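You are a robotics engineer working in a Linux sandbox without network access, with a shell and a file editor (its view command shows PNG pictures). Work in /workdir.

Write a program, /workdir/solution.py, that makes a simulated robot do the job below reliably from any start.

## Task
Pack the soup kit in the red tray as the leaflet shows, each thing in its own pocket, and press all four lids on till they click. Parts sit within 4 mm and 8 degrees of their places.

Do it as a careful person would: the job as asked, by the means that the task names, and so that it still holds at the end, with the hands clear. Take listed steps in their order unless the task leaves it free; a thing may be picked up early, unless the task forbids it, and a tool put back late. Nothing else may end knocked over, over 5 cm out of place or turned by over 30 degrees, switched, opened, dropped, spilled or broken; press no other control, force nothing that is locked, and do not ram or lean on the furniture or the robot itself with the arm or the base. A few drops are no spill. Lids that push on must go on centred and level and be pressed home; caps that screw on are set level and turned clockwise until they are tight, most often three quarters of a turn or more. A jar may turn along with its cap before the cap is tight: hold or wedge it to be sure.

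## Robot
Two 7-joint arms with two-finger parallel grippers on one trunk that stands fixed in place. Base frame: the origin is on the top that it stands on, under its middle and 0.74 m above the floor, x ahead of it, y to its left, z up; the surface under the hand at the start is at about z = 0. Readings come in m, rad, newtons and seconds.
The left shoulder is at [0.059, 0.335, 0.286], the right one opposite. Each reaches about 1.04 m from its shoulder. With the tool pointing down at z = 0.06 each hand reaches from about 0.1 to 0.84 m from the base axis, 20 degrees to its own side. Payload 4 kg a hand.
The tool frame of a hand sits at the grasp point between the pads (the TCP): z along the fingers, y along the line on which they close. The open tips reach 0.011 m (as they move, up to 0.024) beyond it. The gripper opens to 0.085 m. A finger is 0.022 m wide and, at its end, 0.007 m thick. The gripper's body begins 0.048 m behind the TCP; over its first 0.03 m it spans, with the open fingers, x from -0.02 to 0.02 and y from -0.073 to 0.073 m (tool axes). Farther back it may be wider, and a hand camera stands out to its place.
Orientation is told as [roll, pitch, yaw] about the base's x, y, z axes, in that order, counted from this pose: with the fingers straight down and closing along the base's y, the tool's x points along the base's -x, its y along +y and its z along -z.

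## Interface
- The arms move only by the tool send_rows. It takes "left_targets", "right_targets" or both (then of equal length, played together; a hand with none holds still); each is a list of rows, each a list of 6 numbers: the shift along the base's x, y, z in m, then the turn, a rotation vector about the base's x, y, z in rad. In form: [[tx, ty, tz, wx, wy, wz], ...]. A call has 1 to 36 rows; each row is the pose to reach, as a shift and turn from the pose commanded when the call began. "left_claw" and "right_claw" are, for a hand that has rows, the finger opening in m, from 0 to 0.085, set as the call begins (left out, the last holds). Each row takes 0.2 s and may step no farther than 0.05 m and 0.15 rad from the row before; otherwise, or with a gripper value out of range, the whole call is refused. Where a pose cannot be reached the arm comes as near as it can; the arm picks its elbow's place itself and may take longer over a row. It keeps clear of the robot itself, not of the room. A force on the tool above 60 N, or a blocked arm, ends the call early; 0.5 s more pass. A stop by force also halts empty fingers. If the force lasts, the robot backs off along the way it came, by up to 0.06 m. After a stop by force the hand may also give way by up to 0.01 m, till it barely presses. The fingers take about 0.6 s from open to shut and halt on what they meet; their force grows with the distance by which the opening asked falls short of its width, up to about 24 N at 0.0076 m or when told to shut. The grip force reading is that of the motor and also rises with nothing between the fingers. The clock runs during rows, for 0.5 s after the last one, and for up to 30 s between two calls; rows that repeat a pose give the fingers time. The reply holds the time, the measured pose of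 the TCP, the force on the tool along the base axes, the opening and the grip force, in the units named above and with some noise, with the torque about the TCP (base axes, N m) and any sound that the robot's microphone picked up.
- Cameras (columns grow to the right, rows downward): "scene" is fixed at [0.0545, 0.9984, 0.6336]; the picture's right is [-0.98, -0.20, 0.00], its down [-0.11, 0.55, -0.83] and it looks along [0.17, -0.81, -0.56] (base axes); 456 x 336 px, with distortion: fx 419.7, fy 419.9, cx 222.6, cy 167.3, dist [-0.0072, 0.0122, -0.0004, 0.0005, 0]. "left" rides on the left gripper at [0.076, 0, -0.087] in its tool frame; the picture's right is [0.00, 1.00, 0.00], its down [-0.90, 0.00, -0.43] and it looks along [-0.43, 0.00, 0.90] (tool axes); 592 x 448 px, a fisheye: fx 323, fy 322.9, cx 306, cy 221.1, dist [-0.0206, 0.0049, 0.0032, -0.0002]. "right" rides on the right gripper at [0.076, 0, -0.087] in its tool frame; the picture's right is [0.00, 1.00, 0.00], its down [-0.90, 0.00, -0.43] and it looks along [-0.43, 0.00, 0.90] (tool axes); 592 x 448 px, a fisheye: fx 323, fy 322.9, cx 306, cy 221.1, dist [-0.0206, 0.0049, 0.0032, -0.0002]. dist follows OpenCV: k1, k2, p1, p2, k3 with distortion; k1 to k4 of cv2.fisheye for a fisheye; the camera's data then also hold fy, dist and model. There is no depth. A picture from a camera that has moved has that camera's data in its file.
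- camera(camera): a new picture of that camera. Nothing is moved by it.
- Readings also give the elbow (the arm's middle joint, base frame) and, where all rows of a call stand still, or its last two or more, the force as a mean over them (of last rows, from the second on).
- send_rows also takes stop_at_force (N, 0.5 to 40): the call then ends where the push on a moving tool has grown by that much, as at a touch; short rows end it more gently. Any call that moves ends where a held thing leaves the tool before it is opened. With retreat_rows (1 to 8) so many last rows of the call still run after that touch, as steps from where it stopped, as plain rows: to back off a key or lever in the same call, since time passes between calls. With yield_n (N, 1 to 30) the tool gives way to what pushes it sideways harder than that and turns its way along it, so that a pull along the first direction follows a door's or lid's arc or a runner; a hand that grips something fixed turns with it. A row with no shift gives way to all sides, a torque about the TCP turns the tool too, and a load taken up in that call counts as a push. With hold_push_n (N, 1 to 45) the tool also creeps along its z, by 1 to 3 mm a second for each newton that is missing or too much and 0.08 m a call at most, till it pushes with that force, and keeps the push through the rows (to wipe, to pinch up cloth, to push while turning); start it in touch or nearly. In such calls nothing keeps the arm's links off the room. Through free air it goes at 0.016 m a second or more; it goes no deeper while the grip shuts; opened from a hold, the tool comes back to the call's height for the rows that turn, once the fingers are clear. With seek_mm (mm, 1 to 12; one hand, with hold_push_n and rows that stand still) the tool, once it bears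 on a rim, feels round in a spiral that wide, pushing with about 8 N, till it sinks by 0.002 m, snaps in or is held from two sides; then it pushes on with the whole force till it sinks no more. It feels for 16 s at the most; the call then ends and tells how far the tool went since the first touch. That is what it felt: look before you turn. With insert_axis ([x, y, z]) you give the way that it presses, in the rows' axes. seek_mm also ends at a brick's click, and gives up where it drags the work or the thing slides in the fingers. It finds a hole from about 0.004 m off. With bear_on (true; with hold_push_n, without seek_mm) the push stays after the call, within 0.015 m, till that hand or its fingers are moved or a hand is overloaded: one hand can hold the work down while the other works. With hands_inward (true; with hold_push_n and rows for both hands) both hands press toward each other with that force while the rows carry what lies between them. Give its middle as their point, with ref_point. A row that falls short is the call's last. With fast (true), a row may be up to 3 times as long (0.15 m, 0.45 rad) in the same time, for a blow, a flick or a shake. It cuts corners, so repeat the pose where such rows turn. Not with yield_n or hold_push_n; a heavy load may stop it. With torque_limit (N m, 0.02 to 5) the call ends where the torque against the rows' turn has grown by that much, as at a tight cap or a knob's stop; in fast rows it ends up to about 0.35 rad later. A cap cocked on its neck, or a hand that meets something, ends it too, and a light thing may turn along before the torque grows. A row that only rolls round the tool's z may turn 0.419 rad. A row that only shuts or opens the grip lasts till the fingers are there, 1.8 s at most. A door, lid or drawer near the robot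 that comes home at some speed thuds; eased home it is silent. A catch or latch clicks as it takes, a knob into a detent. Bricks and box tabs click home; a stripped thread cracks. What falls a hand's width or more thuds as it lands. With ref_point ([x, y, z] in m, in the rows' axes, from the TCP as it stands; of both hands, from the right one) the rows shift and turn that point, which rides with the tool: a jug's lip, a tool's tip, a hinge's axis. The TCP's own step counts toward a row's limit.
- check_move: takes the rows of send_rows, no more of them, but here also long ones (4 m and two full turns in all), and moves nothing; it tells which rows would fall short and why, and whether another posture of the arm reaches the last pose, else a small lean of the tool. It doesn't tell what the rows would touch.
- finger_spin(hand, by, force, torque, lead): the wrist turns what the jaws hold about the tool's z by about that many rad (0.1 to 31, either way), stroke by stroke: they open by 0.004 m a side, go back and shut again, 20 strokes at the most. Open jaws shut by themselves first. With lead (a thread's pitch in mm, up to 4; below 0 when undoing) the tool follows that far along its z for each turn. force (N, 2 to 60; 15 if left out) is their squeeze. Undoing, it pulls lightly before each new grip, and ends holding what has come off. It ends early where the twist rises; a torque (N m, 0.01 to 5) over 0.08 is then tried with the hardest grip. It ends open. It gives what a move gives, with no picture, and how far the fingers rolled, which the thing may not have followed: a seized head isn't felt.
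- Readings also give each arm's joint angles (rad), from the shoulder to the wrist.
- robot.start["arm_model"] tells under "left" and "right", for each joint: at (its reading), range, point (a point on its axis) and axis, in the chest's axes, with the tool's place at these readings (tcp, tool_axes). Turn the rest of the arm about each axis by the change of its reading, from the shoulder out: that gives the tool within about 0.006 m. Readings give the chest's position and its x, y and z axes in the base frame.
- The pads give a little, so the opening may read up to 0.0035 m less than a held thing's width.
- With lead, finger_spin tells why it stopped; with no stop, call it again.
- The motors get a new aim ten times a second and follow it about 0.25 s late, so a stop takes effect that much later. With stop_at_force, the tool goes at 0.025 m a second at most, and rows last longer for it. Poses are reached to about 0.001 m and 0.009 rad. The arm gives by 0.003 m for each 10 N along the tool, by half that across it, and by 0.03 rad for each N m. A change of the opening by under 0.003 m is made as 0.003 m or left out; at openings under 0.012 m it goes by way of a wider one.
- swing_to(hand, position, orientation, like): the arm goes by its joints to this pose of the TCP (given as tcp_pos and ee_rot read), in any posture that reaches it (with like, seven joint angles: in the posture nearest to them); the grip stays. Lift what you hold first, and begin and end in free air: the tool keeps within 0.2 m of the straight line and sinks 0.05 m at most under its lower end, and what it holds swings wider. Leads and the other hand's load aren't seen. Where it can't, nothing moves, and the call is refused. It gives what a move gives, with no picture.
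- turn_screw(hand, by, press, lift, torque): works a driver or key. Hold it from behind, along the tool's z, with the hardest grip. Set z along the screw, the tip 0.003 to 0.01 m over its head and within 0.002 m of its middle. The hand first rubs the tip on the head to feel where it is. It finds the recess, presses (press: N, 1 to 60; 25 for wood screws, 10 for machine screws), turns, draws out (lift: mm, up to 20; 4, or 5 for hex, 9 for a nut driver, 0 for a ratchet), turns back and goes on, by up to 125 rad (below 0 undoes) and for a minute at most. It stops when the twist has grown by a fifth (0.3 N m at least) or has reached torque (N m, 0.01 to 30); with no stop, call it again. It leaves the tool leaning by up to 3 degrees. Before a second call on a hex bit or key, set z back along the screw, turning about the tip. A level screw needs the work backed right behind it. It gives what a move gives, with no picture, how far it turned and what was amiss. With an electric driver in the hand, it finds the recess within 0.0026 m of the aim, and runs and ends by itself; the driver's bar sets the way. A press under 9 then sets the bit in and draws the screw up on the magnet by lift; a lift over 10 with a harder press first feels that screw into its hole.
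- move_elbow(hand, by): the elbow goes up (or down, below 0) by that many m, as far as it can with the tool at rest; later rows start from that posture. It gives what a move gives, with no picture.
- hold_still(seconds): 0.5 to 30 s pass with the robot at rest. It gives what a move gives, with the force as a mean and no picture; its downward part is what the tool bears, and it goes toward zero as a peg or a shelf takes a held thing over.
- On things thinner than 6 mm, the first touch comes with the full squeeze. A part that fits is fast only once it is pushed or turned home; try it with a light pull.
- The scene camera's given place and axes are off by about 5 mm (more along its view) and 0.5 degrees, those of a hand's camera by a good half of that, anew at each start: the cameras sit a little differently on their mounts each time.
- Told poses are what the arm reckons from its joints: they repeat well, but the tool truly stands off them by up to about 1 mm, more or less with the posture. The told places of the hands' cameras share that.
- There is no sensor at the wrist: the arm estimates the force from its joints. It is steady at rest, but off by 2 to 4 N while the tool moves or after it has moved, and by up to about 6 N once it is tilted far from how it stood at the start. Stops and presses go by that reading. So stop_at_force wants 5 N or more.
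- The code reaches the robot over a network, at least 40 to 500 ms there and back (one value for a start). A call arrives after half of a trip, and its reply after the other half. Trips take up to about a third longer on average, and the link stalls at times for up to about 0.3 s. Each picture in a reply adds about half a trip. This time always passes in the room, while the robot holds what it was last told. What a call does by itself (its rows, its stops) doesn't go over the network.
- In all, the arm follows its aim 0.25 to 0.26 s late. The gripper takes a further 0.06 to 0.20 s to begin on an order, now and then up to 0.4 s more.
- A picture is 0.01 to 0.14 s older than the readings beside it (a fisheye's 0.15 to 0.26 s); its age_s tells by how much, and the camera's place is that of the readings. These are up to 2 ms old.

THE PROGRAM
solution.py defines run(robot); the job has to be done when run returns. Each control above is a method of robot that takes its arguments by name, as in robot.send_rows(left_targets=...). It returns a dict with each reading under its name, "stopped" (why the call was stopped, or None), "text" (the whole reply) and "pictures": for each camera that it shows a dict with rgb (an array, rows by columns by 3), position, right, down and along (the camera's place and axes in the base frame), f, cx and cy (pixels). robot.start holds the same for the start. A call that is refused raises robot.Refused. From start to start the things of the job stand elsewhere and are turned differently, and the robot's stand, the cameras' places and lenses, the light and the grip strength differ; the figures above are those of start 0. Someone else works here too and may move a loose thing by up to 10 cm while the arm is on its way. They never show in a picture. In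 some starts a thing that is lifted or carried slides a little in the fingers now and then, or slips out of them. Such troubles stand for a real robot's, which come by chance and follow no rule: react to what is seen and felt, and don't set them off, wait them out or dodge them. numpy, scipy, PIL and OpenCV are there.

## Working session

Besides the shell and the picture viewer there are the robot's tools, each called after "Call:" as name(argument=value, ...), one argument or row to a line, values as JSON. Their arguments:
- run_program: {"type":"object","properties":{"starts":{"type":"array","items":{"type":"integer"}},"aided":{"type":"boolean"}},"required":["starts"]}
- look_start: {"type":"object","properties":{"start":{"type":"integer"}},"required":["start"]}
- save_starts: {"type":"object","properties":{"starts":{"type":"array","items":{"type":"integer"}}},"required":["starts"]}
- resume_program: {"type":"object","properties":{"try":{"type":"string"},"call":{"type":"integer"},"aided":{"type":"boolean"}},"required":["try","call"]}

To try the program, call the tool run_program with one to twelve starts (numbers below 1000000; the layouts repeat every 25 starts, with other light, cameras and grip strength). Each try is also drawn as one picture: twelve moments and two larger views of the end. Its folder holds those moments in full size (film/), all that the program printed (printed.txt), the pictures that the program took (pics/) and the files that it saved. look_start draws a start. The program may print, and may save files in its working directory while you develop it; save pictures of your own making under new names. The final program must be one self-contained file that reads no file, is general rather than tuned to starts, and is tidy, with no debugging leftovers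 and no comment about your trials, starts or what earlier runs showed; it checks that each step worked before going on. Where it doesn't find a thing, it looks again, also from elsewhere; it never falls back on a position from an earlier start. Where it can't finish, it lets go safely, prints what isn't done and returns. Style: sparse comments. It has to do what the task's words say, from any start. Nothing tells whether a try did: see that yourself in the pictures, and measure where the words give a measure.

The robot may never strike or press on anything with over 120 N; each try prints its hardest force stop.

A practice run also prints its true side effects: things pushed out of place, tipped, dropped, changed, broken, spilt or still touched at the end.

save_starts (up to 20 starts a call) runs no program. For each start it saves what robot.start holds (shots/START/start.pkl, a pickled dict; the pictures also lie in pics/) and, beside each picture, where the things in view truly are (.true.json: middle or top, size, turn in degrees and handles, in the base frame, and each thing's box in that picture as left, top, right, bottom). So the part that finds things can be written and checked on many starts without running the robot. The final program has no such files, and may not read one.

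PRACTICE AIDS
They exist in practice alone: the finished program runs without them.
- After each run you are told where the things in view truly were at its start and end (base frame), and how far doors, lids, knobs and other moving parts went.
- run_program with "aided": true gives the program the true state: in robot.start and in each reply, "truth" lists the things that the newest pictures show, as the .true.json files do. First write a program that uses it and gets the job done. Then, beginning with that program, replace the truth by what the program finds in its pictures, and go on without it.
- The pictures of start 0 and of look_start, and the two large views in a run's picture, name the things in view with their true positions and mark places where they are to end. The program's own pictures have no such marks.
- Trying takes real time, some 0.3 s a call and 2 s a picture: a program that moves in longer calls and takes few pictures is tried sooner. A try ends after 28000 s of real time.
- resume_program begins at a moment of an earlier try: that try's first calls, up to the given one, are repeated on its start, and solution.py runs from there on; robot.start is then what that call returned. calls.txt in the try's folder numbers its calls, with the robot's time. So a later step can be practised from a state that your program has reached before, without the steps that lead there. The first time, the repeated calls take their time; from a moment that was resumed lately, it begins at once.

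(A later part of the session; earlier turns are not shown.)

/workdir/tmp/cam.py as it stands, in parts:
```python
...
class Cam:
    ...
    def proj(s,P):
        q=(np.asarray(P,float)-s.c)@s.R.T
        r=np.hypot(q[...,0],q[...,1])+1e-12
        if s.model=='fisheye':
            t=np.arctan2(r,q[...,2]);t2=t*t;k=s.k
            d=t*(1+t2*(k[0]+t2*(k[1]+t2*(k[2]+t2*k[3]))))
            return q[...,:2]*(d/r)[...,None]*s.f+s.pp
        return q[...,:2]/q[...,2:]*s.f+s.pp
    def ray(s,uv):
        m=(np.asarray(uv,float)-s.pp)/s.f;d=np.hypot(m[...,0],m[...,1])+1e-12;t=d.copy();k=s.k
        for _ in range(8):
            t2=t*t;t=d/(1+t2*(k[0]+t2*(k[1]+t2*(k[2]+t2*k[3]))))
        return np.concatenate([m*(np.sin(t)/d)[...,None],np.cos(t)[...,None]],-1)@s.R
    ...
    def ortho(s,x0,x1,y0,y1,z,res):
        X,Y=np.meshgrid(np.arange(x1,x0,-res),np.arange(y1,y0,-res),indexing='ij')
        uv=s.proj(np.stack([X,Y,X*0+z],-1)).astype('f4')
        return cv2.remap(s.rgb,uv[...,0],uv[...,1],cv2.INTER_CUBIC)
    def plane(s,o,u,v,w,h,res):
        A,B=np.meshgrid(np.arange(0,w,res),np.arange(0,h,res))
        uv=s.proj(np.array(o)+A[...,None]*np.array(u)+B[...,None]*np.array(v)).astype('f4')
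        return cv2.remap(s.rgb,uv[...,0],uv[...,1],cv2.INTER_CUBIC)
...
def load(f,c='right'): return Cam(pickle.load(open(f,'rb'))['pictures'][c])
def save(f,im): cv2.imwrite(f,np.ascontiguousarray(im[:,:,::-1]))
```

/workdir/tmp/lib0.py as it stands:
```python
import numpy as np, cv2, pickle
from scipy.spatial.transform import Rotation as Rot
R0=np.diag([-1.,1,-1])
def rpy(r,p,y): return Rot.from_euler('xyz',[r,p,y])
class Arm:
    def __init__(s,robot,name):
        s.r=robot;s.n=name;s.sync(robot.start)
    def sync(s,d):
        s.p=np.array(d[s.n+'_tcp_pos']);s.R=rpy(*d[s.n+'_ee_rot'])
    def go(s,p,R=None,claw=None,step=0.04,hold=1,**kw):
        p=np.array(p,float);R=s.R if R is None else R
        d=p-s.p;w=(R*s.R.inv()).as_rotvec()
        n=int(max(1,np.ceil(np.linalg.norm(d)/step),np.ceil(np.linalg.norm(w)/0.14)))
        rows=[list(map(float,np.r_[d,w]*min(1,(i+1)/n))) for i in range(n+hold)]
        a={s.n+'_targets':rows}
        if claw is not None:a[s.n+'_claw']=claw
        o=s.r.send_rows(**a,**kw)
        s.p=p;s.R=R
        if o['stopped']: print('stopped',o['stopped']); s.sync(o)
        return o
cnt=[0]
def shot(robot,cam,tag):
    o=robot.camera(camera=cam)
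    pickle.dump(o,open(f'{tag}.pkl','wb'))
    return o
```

View /workdir/tmp/m0.png

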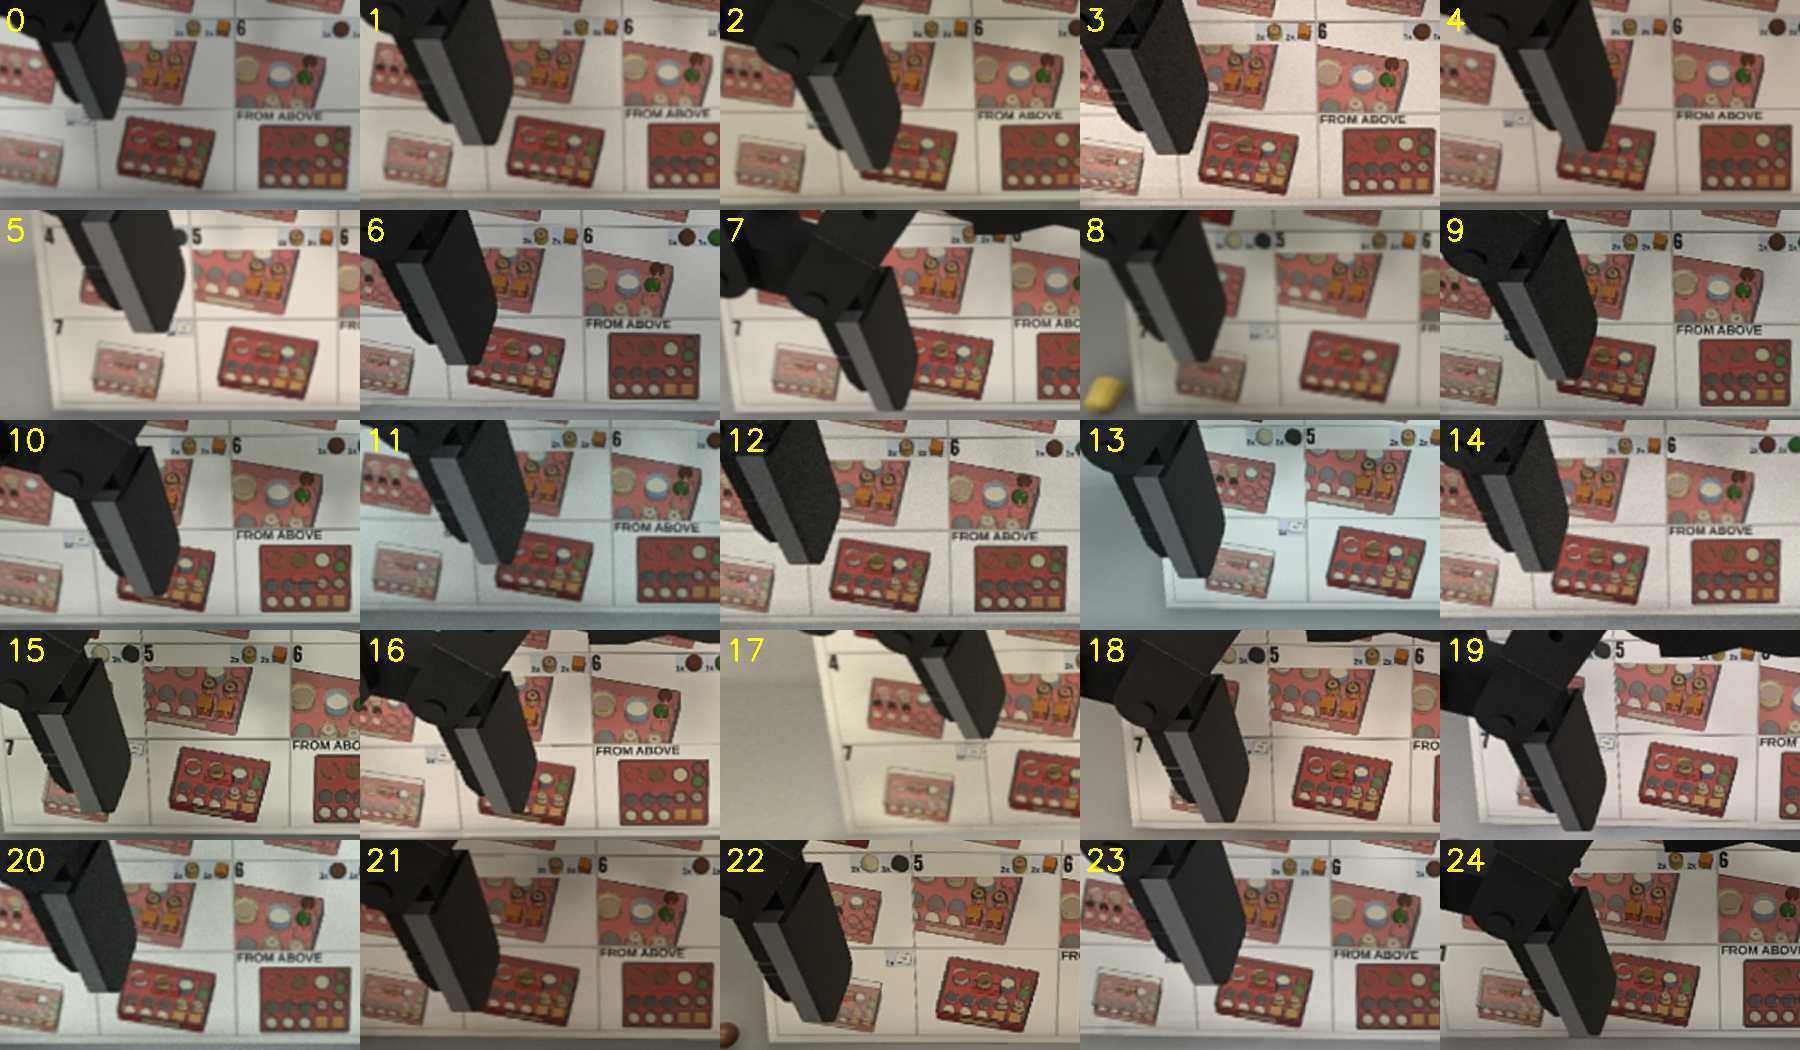

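View /workdir/tmp/m1.png

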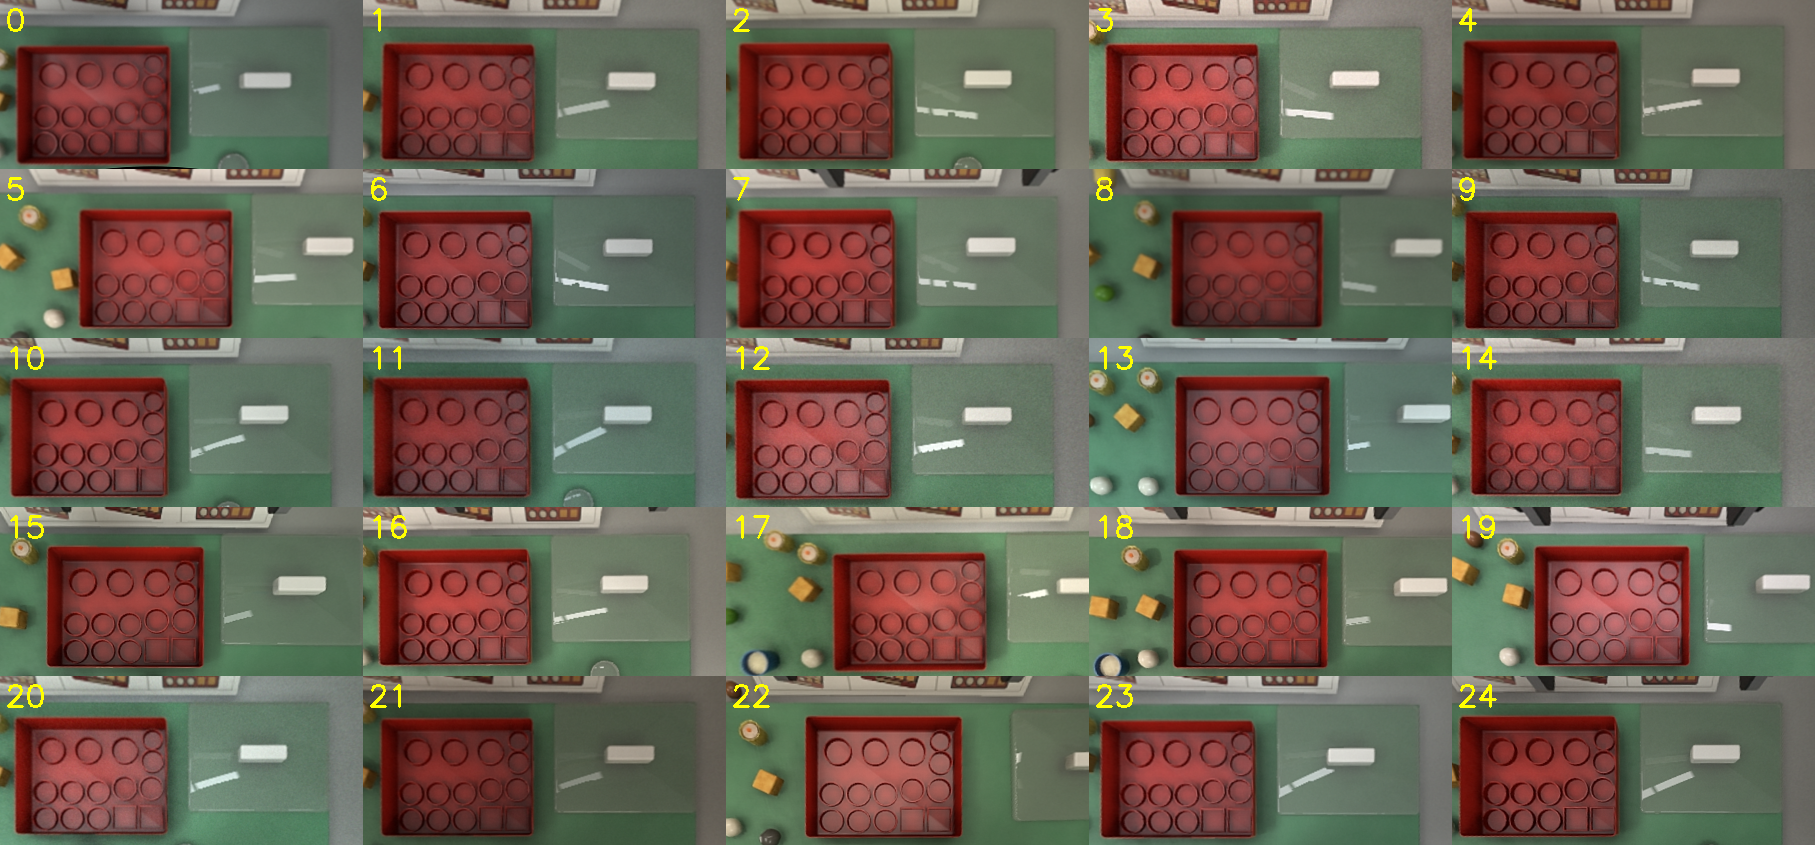

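```bash
cd /workdir; cat tmp/lib0.py > solution.py; cat >> solution.py <<'E'
CAM=np.array([0.076,0,-0.087]); AL=np.array([-0.43,0,0.903])
def ori(yaw,pitch=0,roll=0): return Rot.from_euler('z',yaw)*Rot.from_euler('xy',[roll,pitch])
def view(A,tgt,dist,R,tag,up=0.15):
    M=R.as_matrix()@R0
    al=np.array([-np.sin(0.444-up),0,np.cos(0.444-up)])
    p=np.array(tgt)-M@al*dist-M@CAM
    o=A.go(p,R,hold=2)
    e=np.linalg.norm(np.array(o[A.n+'_tcp_pos'])-p)
    if e>0.003: print(tag,'short',e,p.round(3),o[A.n+'_joint angles'])
    c=A.r.camera(camera=A.n); c['state']={k:v for k,v in o.items() if k!='pictures'}
    pickle.dump(c,open(tag+'.pkl','wb'))
def run(robot):
    R=Arm(robot,'right');L=Arm(robot,'left')
    L.go([0.36,0.62,0.3],ori(-0.8))
    T=[0.39,0.16,0.01]
    for i,(y,p,r,d) in enumerate([(0,0,0,.3),(0,.3,0,.25),(0,0.3,0.4,.25),(0,0.3,-.4,.25),(-0.8,.3,0,.25),(-1.57,.3,0,.25),(-1.57,-.3,0,.27),(-2.3,.0,0,.3),(-3.1,0,0,.3),(-1.57,0,0,.4),(0,-0.5,0,.30)]):
        view(R,T,d,ori(y,p,r),f'r{i}')
    R.go([0.36,0,0.15],ori(0))
    view(R,[0.41,-0.09,0.01],0.25,ori(0,0.3),'rl0')
    view(R,[0.41,-0.09,0.01],0.25,ori(0,-0.4),'rl1')
    view(R,[0.41,-0.09,0.01],0.25,ori(-1.57,-0.4),'rl2')
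    view(R,[0.2,-0.0,0.01],0.35,ori(-1.57,0),'rl3')
    R.go([0.35,-0.3,0.25],ori(-1.57))
    L.go([0.4,0.4,0.25],ori(-1.57))
    for i,(y,p,r,d) in enumerate([(-1.57,0,0,.3),(-1.57,-.3,0,.27),(-1.57,0.2,0.4,.27),(-2.3,.0,0,.3),(-3.1,0,0,.3),(-0.8,.2,0,.27)]):
        view(L,T,d,ori(y,p,r),f'l{i}')
    view(L,[0.32,0.43,0.01],0.4,ori(-1.57,0),'o0')
    for i,(t,y) in enumerate([([0.443,0.553,0.014],-1.57),([0.443,0.553,0.014],0),([0.316,0.556,0.013],0),([0.316,0.556,0.013],-1.57),([0.31,0.407,0.023],-1.57)]):
        view(L,t,0.15,ori(y,0),f'c{i}',up=-0.1)
    L.go([0.35,0.25,0.22],ori(-1.57),claw=0.03)
    o=R.go([0.35,0.0,0.36],ori(-1.57-3.14/2))
    o=R.go([0.35,0.0,0.36],ori(-1.57))
    o=R.go([0.35,0.0,0.36],ori(0))
    o=R.go([0.35,0.0,0.36],ori(0,0,1.3))
    for i,(y,c) in enumerate([(-1.57,0.03),(-1.57,0.045),(-3.14,0.045)]):
        o=L.go([0.38,0.25,0.22],ori(y),claw=c,hold=3)
        c=robot.camera(camera='right'); c['state']={k:v for k,v in o.items() if k!='pictures'}
        pickle.dump(c,open(f'g{i}.pkl','wb'))
E
```

```text
(no output)
```

Call:
run_program(
  starts=[3],
)

```text
start 3: the program ran to its end; ended at 101 s after 69 calls; force stops 0; side effects: none; picture: runs/005_start3/film.png
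truly, at the start (base frame, m): black soup ball middle [0.205, 0.211, 0.023], turned -104.0 degrees; black soup ball middle [0.142, 0.425, 0.013], turned 98.0 degrees; black soup ball middle [0.229, 0.482, 0.023], turned -78.0 degrees; white fish ball middle [0.311, 0.335, 0.023], turned -89.0 degrees; white fish ball middle [0.312, 0.408, 0.023], turned -78.0 degrees; white fish ball middle [0.147, 0.494, 0.013], turned -128.0 degrees; fried tofu piece middle [0.453, 0.38, 0.022], turned -21.0 degrees; fried tofu piece middle [0.39, 0.505, 0.022], turned 31.0 degrees; dumpling middle [0.495, 0.32, 0.024], turned -2.0 degrees; dumpling middle [0.443, 0.553, 0.014], turned -179.0 degrees; small lime middle [0.316, 0.556, 0.013], turned -11.0 degrees; braised quail egg middle [0.471, 0.458, 0.022], turned 139.0 degrees; white seasoning pot middle [0.147, 0.225, 0.013], turned 152.0 degrees; yellow seasoning pot middle [0.194, -0.07, 0.023], turned -138.0 degrees; blue seasoning pot middle [0.141, 0.293, 0.013], turned -98.0 degrees; pot lid middle [0.2, 0.002, 0.015], turned 19.0 degrees
truly, at the end (base frame, m): black soup ball middle [0.205, 0.211, 0.023], turned -104.0 degrees; black soup ball middle [0.142, 0.425, 0.013], turned 98.0 degrees; black soup ball middle [0.229, 0.482, 0.023], turned -78.0 degrees; white fish ball middle [0.311, 0.335, 0.023], turned -89.0 degrees; white fish ball middle [0.312, 0.408, 0.023], turned -78.0 degrees; white fish ball middle [0.147, 0.494, 0.013], turned -128.0 degrees; fried tofu piece middle [0.453, 0.38, 0.022], turned -21.0 degrees; fried tofu piece middle [0.39, 0.505, 0.022], turned 31.0 degrees; dumpling middle [0.495, 0.32, 0.024], turned -2.0 degrees; dumpling middle [0.443, 0.553, 0.014], turned -179.0 degrees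; small lime middle [0.316, 0.556, 0.013], turned -11.0 degrees; braised quail egg middle [0.471, 0.458, 0.022], turned 139.0 degrees; white seasoning pot middle [0.147, 0.225, 0.013], turned 152.0 degrees; yellow seasoning pot middle [0.194, -0.07, 0.023], turned -138.0 degrees; blue seasoning pot middle [0.141, 0.293, 0.013], turned -98.0 degrees; pot lid middle [0.2, 0.002, 0.015], turned 19.0 degrees
r3 short 0.04050539131254851 [0.435 0.219 0.143] [0.869, 1.346, 0.192, 0.04, -0.347, 2.047, 2.25]
r4 short 0.040988581058610286 [0.424 0.125 0.154] [0.859, 0.576, 0.279, 1.702, -0.714, 0.77, 2.157]
r5 short 0.04061109712362819 [0.39  0.112 0.154] [1.363, 0.494, 0.649, 1.951, -0.691, 0.459, 1.271]
r6 short 0.040299145173040965 [0.39  0.213 0.173] [1.452, 0.998, 0.77, 0.92, -0.236, 1.473, 0.707]
r7 short 0.0407603214163958 [0.397 0.168 0.21 ] [1.494, 0.853, 0.934, 1.157, -0.389, 1.381, 0.143]
r8 short 0.04076953225706522 [0.401 0.16  0.21 ] [1.361, 0.991, 1.033, 0.904, -0.572, 1.716, -0.557]
r9 short 0.04043004653555093 [0.39  0.2   0.306] [1.489, 0.67, 0.813, 1.091, -0.272, 1.367, 0.759]
r10 short 0.040617057101084736 [0.284 0.16  0.18 ] [1.813, 0.44, 0.618, 2.019, 0.391, 0.363, 1.574]
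rl0 short 0.04081596721818627 [ 0.458 -0.09   0.154] [0.068, 0.648, -0.265, 1.578, -0.204, 1.145, 2.908]
rl1 short 0.03980757683843216 [ 0.354 -0.09   0.152] [0.536, 0.148, -0.056, 2.492, -0.077, 0.023, 2.686]
rl2 short 0.04025054903829173 [ 0.41  -0.034  0.152] [1.656, 0.869, 1.218, 1.778, -0.379, 1.0, 1.232]
rl3 short 0.04074403365991845 [0.2   0.025 0.258] [2.581, 0.538, 1.742, 1.99, -0.368, 1.087, 0.853]
```

```bash
cd /workdir; cat > tmp/a.py <<'E'
import sys;sys.path.insert(0,'tmp')
from cam import *
D='runs/005_start3/'
ims=[load(D+f'{t}.pkl','left').rgb for t in ['c0','c1','c2','c3','c4','o0']]
save('tmp/m0.png',np.vstack([np.hstack(ims[:3]),np.hstack(ims[3:])]))
ims=[]
for i,t in enumerate(['g0','g1','g2']):
    c=load(D+t+'.pkl');st=pickle.load(open(D+t+'.pkl','rb'))['state'];p=np.array(st['left_tcp_pos']);print(p,st['left_ee_rot'],st['left_opening'],c.c,c.R[2],c.proj(p))
    im=c.plane(p+[-0.12,0,0.26],[1,0,0],[0,0,-1],0.24,0.30,0.0004)
    for k in range(0,750,25): cv2.line(im,(0,k),(15 if k%125!=25 else 600,k),(255,0,0),1)
    for k in range(0,600,25): cv2.line(im,(k,735 if k%125!=50 else 0),(k,750),(255,0,0),1)
    ims.append(im)
save('tmp/m1.png',np.hstack(ims))
E
python3 tmp/a.py
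```

```text
[0.3803 0.25   0.2197] [0.0, -0.002, -1.574] 0.0308 [ 0.2733 -0.1271  0.3599] [ 0.42989157  0.90287482 -0.00320794] [195.99369868 168.98481181]
[0.3803 0.25   0.2197] [0.0, -0.002, -1.574] 0.0448 [ 0.2732 -0.1271  0.3599] [ 0.42989166  0.90287452 -0.00328159] [196.03147648 169.04782784]
[0.3802 0.2495 0.22  ] [0.0, 0.0, -3.138] 0.0448 [ 0.2732 -0.1271  0.3599] [ 0.42989167  0.90287443 -0.00330308] [196.12267817 169.08137989]
```

View /workdir/tmp/m0.png

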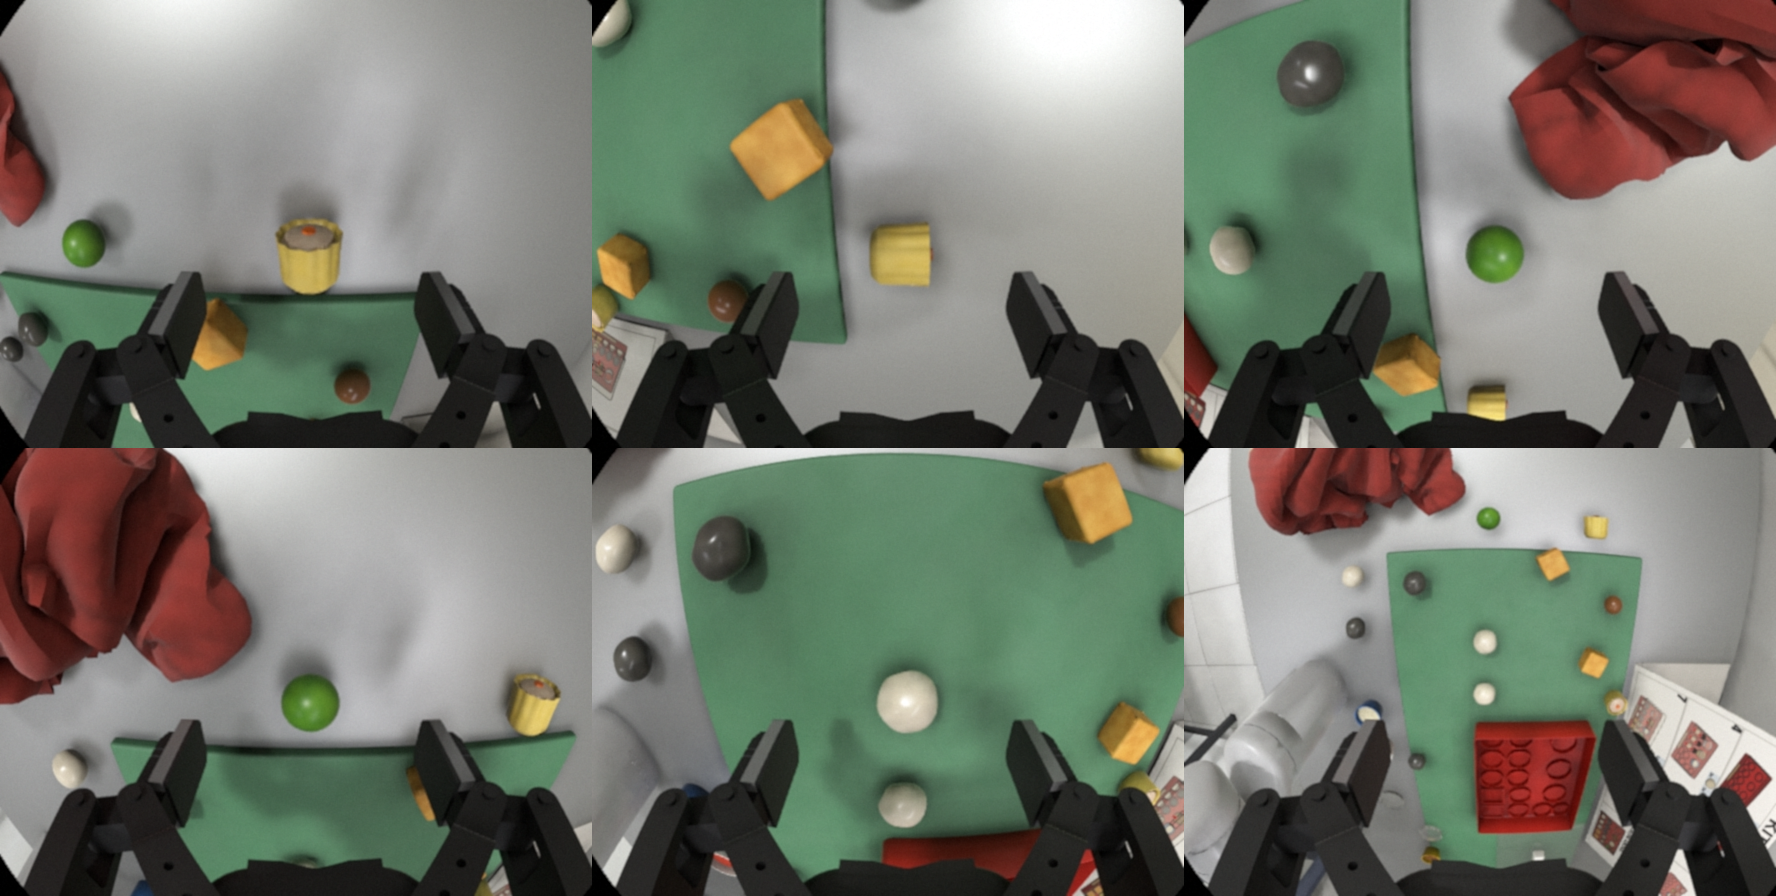

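View /workdir/tmp/m1.png

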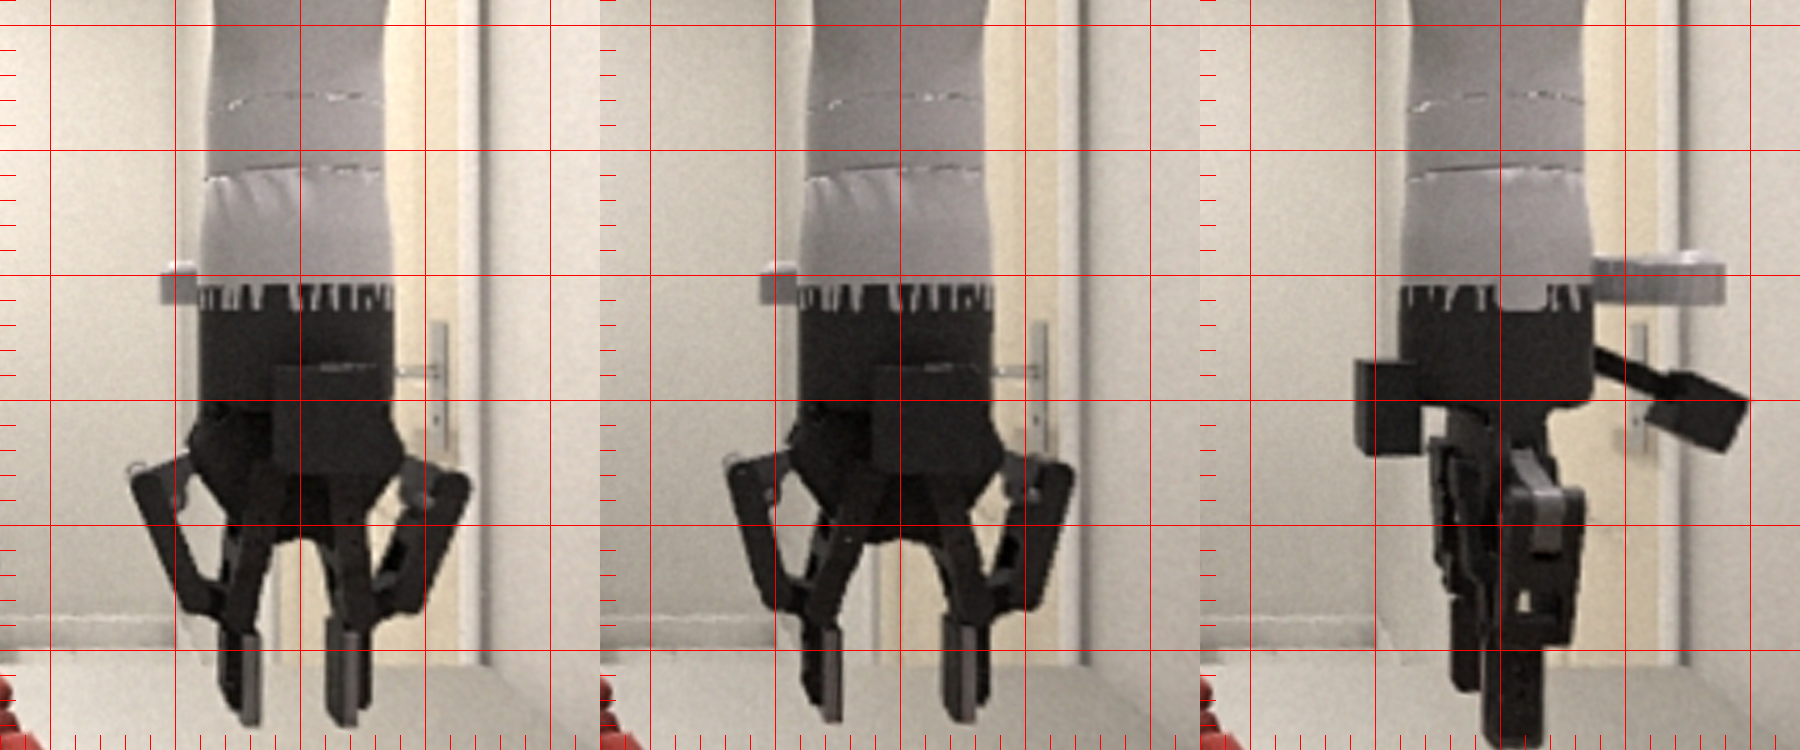

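```bash
cd /workdir; cat > tmp/ba.py <<'E'
import sys;sys.path.insert(0,'tmp')
from cam import *
from scipy.optimize import least_squares
from scipy.spatial.transform import Rotation as Rot
import copy, itertools
def adj(c,x):
    d=copy.copy(c);d.c=c.c+x[:3]@c.R;d.R=Rot.from_rotvec(x[3:6]).as_matrix()@c.R
    if len(x)>6: d.f=c.f*(1+x[6]);d.pp=c.pp+x[7:9]*300
    return d
def ba(cams,nx=6):
    sift=cv2.SIFT_create(contrastThreshold=0.015)
    F=[]
    for c in cams:
        g=cv2.cvtColor(c.rgb,cv2.COLOR_RGB2GRAY)
        m=(cv2.erode(g,np.ones((7,7)))>45).astype('u1')
        g2=cv2.resize(g,None,fx=2,fy=2,interpolation=cv2.INTER_CUBIC)
        k,d=sift.detectAndCompute(g2,cv2.resize(m,None,fx=2,fy=2))
        F.append(((np.array([p.pt for p in k])-0.25-0.5)/2,d))
    M=[]
    for i,j in itertools.combinations(range(len(cams)),2):
        mm=cv2.BFMatcher().knnMatch(F[i][1],F[j][1],k=2)
        mm=[a for a,b in mm if a.distance<0.7*b.distance]
        if mm: M.append((i,j,F[i][0][[a.queryIdx for a in mm]],F[j][0][[a.trainIdx for a in mm]]))
    def res(x):
        C=[adj(c,x) for c in cams];o=[]
        for i,j,a,b in M:
            ra=C[i].ray(a);rb=C[j].ray(b);t=C[j].c-C[i].c;t/=np.linalg.norm(t)
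            n=np.cross(t,ra);n2=np.cross(t,rb)
            o.append((n*rb).sum(1)/np.sqrt((n*n).sum(1)+(n2*n2).sum(1))*323)
        return np.concatenate(o)
    x=np.zeros(nx)
    for fs in (3,1,.4):
        x=least_squares(res,x,loss='cauchy',f_scale=fs,x_scale=0.001).x
    r=res(x);print(len(r),np.median(abs(res(x*0))),np.median(abs(r)),(x*1000).round(2))
    return x
if __name__=='__main__':
    D='runs/005_start3/'
    cr=[load(D+f'r{i}.pkl') for i in range(11)]+[load(D+f'rl{i}.pkl') for i in range(4)]
    cl=[load(D+f'{t}.pkl','left') for t in 'l0 l1 l2 l3 l4 l5 o0'.split()]
    ba(cr,9);ba(cl,9)
    np.save('tmp/x3.npy',[ba(cr),ba(cl)])
E
python3 tmp/ba.py
```

```text
7354 3.254408309850316 0.8446089562101424 [ 1.97  3.41  3.61 -2.32 -1.5  -1.83 -0.6  -1.54 -1.18]
2070 0.7957818219961057 0.37247297628297105 [ -2.74  -0.63  -8.72 -13.83  -2.27   1.66   5.41  -1.78 -15.35]
7354 3.254408309850316 0.8372300830097399 [ 2.02  3.48  3.37 -1.31 -2.89 -2.33]
2070 0.7957818219961057 0.37369352663849176 [-2.22  0.04 -6.5  -0.81 -1.86 -1.72]
```

```bash
cd /workdir; cat > tmp/tr.py <<'E'
import sys;sys.path.insert(0,'tmp')
from ba import *
from scipy.ndimage import map_coordinates
D='runs/005_start3/'
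def edges(pose,dim):
    L,W,H=dim
    c,s=np.cos(pose[2]),np.sin(pose[2])
    E=[]
    for (nx,ny,a,b) in ((1,0,L,W),(-1,0,L,W),(0,1,W,L),(0,-1,W,L)):
        n=np.array([c*nx-s*ny,s*nx+c*ny,0]);t=np.array([-n[1],n[0],0])
        E.append((np.array([pose[0],pose[1],0])+n*a/2,n,t,b/2-0.008))
    return E
def samples(cam,pose,dim):
    P=[];N=[]
    for m,n,t,h in edges(pose,dim):
        z=0.010+dim[2] if (cam.c-m)@n<0 else 0.010
        if abs((cam.c-m)@n)<0.01: continue
        p=m+np.linspace(-h,h,40)[:,None]*t+[0,0,z]
        P.append(p);N.append(np.tile(n,(40,1)))
    return np.vstack(P),np.vstack(N)
def measure(cam,P,N,span):
    im=cam.rgb.astype('f4');f=im[...,0]-im[...,1]
    uv=cam.proj(P);T=np.cross(N,[0,0,1.]);tt=cam.proj(P+T*0.001)-uv;n=np.c_[-tt[:,1],tt[:,0]];n/=np.linalg.norm(n,axis=1)[:,None]
    n*=np.sign(((cam.proj(P+N*0.001)-uv)*n).sum(1))[:,None]
    s=np.arange(-span,span+.01,.25)
    q=uv[:,None]+s[None,:,None]*n[:,None]
    pr=map_coordinates(cv2.GaussianBlur(f,(0,0),0.8),[q[...,1],q[...,0]],order=1,cval=np.nan)
    gr=map_coordinates(im[...,1],[q[...,1],q[...,0]],order=1)
    g=np.nan_to_num(pr[:,:-4]-pr[:,4:]);k=g.argmax(1);i=np.arange(len(k))
    w=np.clip(g-0.5*g.max(1)[:,None],0,None)*(abs(np.arange(g.shape[1])-k[:,None])<12)
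    d=(w*s[2:-2]).sum(1)/(w.sum(1)+1e-9)
    ok=(g.max(1)>10)&np.isfinite(pr).all(1)&(pr[:,-1]<-15)&(pr[:,0]>15)
    return ok,uv+d[:,None]*n,n
def fit(cams,free_dim=True,intr=False):
    x=np.r_[np.zeros(9),0.385,0.172,0,0.168,0.222,0.045]
    for span in (16,10,5,4):
        obs=[]
        for c in cams:
            C=adj(c,x[:9]);P,N=samples(C,x[9:12],x[12:]);ok,uv,n=measure(C,P,N,span)
            loc=(P-np.r_[x[9:11],0])@Rot.from_euler('z',x[11]).as_matrix()
            loc=loc/np.r_[x[12]/2,x[13]/2,1];loc[:,2]=loc[:,2]>0.011
            obs.append((c,loc[ok],uv[ok],n[ok]))
        def res(x):
            o=[]
            for c,loc,uv,n in obs:
                P=(loc*np.r_[x[12]/2,x[13]/2,x[14]])@Rot.from_euler('z',x[11]).as_matrix().T+np.r_[x[9:11],0.010]
                o.append(((adj(c,x[:9]).proj(P)-uv)*n).sum(1))
            return np.concatenate(o+[x[:6]*100,x[6:9]*(10 if intr else 1e6)])
        x=least_squares(res,x,loss='soft_l1',f_scale=0.3,x_scale=0.001).x
    r=res(x);print(len(r),np.median(abs(r)).round(3),(x*1000).round(2))
    return x
if __name__=='__main__':
    cr=[load(D+f'r{i}.pkl') for i in range(11)]
    cl=[load(D+f'{t}.pkl','left') for t in 'l0 l1 l2 l3 l4 l5 o0'.split()]
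    fit(cr,intr=True);fit(cl,intr=True)
    x=fit(cr);xl=fit(cl);np.save('tmp/x3.npy',[x,xl])
    ims=[]
    for c in [cr[k] for k in (0,2,4,6,8,10)]:
        C=adj(c,x[:9]);im=c.rgb.copy();P,N=samples(C,x[9:12],x[12:])
        for u in C.proj(P): cv2.circle(im,tuple(np.round(u).astype(int)),0,(255,255,0),-1)
        ims.append(im)
    save('tmp/m0.png',np.vstack([np.hstack(ims[:3]),np.hstack(ims[3:])]))
E
python3 tmp/tr.py
```

```text
1338 0.175 [  2.13   3.     1.57  -1.04  -4.21  -1.89   1.28   1.72  -1.41 382.11
 172.51   1.01 170.77 220.98  41.89]
1069 0.173 [-2.3800e+00 -1.2900e+00  4.0000e-02  3.4000e-01 -5.7900e+00  5.1800e+00
  1.5700e+00  2.0900e+00 -6.9000e-01  3.8192e+02  1.7223e+02  3.5300e+00
  1.6944e+02  2.1910e+02  4.0260e+01]
1378 0.173 [ 2.1300e+00  3.2100e+00  1.6800e+00 -2.8000e-01 -2.6800e+00 -1.7800e+00
  0.0000e+00  0.0000e+00 -0.0000e+00  3.8208e+02  1.7257e+02  1.0500e+00
  1.7111e+02  2.2138e+02  4.1760e+01]
1069 0.173 [-2.3600e+00 -1.0800e+00  3.8000e-01  2.7000e-01 -3.7300e+00  4.9800e+00
  0.0000e+00  0.0000e+00  0.0000e+00  3.8193e+02  1.7224e+02  3.2000e+00
  1.6950e+02  2.1918e+02  4.0300e+01]
```

View /workdir/tmp/m0.png

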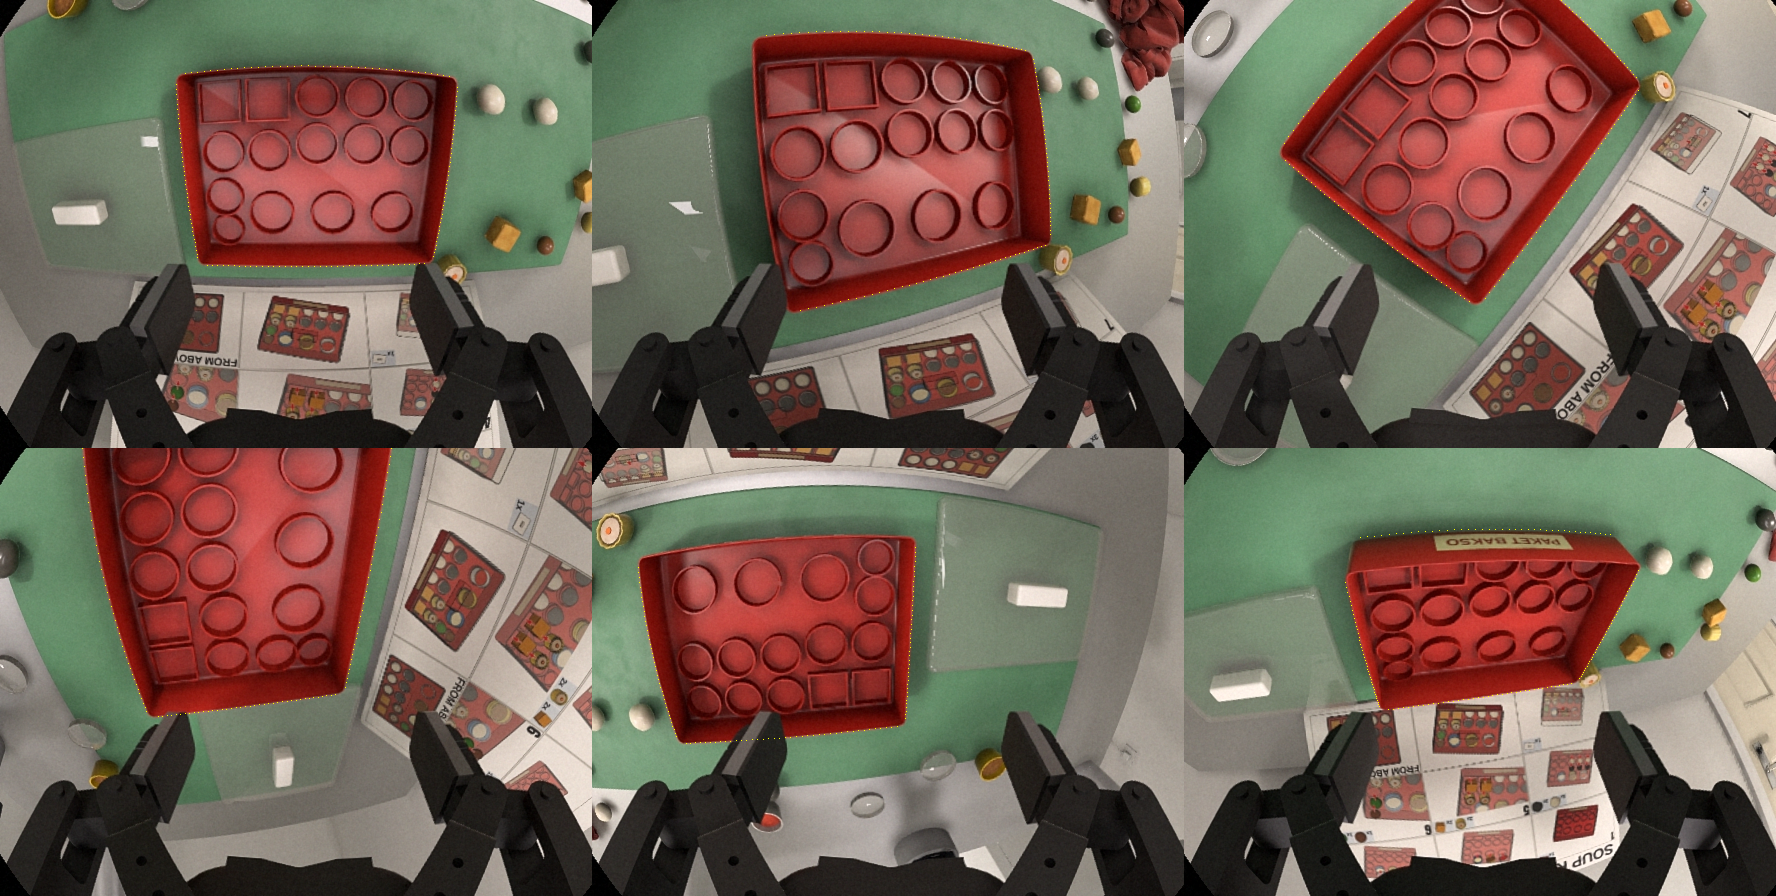

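```bash
cd /workdir; cat > tmp/a.py <<'E'
import sys;sys.path.insert(0,'tmp')
from tr import *
x,xl=np.load('tmp/x3.npy')
cr=[adj(load(D+f'r{i}.pkl'),x[:9]) for i in range(11)]
res=0.00025
def o(c,z): return c.ortho(x[9]-0.09,x[9]+0.09,x[10]-0.115,x[10]+0.115,z,res).astype('f4')
ims=[]
for z in np.arange(0.010,0.024,0.001):
    S=np.array([cv2.GaussianBlur(o(cr[k],z)[...,0],(0,0),1)-cv2.GaussianBlur(o(cr[k],z)[...,0],(0,0),8) for k in (0,1,2,3,7,8,9)])
    print(round(z,3),S.mean(0)[100:-100,100:-100].std().round(3),end='; ')
for z in (0.012,0.0185):
    im=np.mean([o(cr[k],z) for k in (0,1,2,3,7,8,9)],0)
    im=np.clip(im*1.5,0,255).astype('u1').copy()
    for k in range(0,720,40): cv2.line(im,(0,k),(10,k),(255,255,0),1)
    for k in range(20,920,40): cv2.line(im,(k,0),(k,10),(255,255,0),1)
    ims.append(im)
save('tmp/m0.png',np.hstack(ims))
E
python3 tmp/a.py
```

```text
0.01 5.16; 0.011 5.222; 0.012 5.245; 0.013 5.277; 0.014 5.397; 0.015 5.699; 0.016 6.253; 0.017 7.037; 0.018 7.917; 0.019 8.7; 0.02 9.207; 0.021 9.343; 0.022 9.119; 0.023 8.632; 
```

View /workdir/tmp/m0.png

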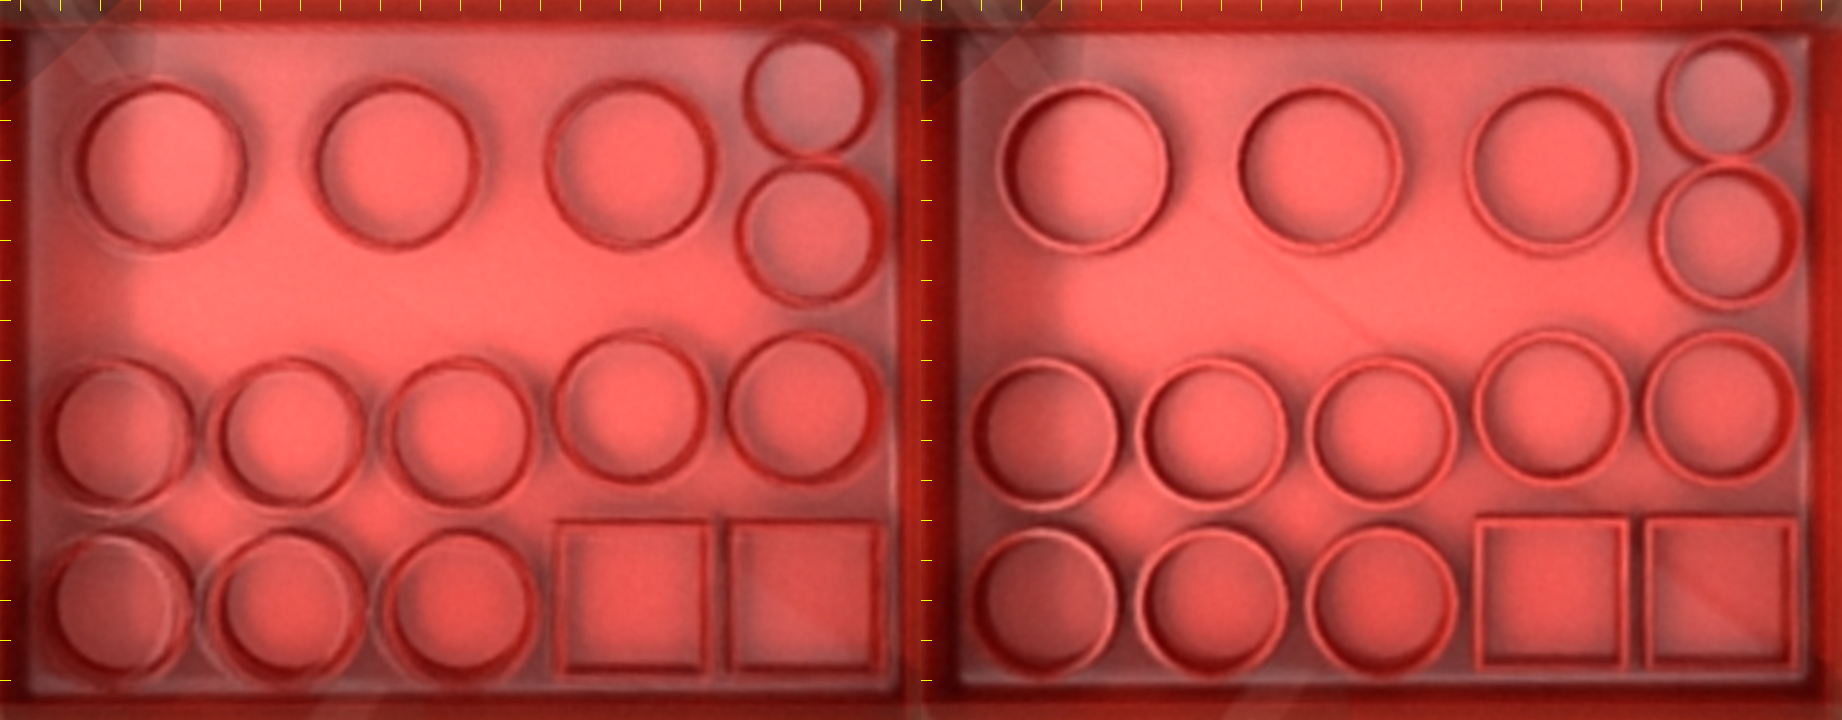

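```bash
cd /workdir; cat > tmp/a.py <<'E'
import sys;sys.path.insert(0,'tmp')
from tr import *
x,xl=np.load('tmp/x3.npy')
cr=[adj(load(D+f'r{i}.pkl'),x[:9]) for i in range(11)]
res=0.00025
def o(c,z): return c.ortho(x[9]-0.09,x[9]+0.09,x[10]-0.115,x[10]+0.115,z,res).astype('f4')
P=[(48,75,19.5),(48,16.5,19.5),(48,-42,19.5),(64,-86,15),(31,-86,17),(-18,84,17),(-18,42,17),(-18,0,17),(-12,-42,17.5),(-12,-84,17.5),(-60,84,17),(-60,42,17),(-60,0,17)]
ims=[]
for z in (0.021,0.0515):
    im=np.mean([o(cr[k],z) for k in (0,1,2,3,7,8,9)],0)
    r=im[...,0]
    im=np.clip(im*1.5,0,255).astype('u1').copy()
    if z<0.03:
      a=np.linspace(0,2*np.pi,90,endpoint=False)
      for p in P:
        def f(q):
            g=lambda rr: map_coordinates(r,[(90-q[0]-rr*np.cos(a))*4,(115-q[1]-rr*np.sin(a))*4],order=1)
            return -(2*g(q[2])-g(q[2]-2)-g(q[2]+2)).mean()
        from scipy.optimize import minimize
        q=minimize(f,p,method='Powell',bounds=[(v-2,v+2) for v in p]).x;print(q.round(1))
        cv2.circle(im,(int((115-q[1])*4*16),int((90-q[0])*4*16)),int(q[2]*4*16),(255,255,0),1,cv2.LINE_AA,4)
      for sl,name,off in ((r[560:630].mean(0),'y',115),(r[:,590:670].mean(1),'x',90),(r[:,760:840].mean(1),'x',90)):
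        from scipy.signal import find_peaks
        d=2*sl[8:-8]-sl[:-16]-sl[16:];print(name,off-(find_peaks(d,height=20)[0]+8)/4)
    ims.append(im)
save('tmp/m0.png',np.hstack(ims))
E
python3 tmp/a.py
```

```text
[48.2 74.5 20.4]
[48.3 16.1 20.5]
[ 48.5 -42.3  20.5]
[ 65.5 -86.6  15.4]
[ 31.4 -86.6  17.4]
[-18.2  84.4  17.9]
[-18.2  42.2  17.9]
[-18.1  -0.1  17.9]
[-12.1 -42.4  18.4]
[-12.  -84.6  18.4]
[-60.6  84.4  18. ]
[-60.5  42.1  17.9]
[-60.5  -0.2  18. ]
y [ 102.     67.     59.5    24.75   17.25  -17.5   -24.25  -60.25  -66.5
 -102.25 -111.5 ]
x [ 68.5   28.5    5.75 -30.   -40.25 -76.   -78.5 ]
x [ 80.25  48.25  14.5    5.75 -29.75 -40.   -78.  ]
```

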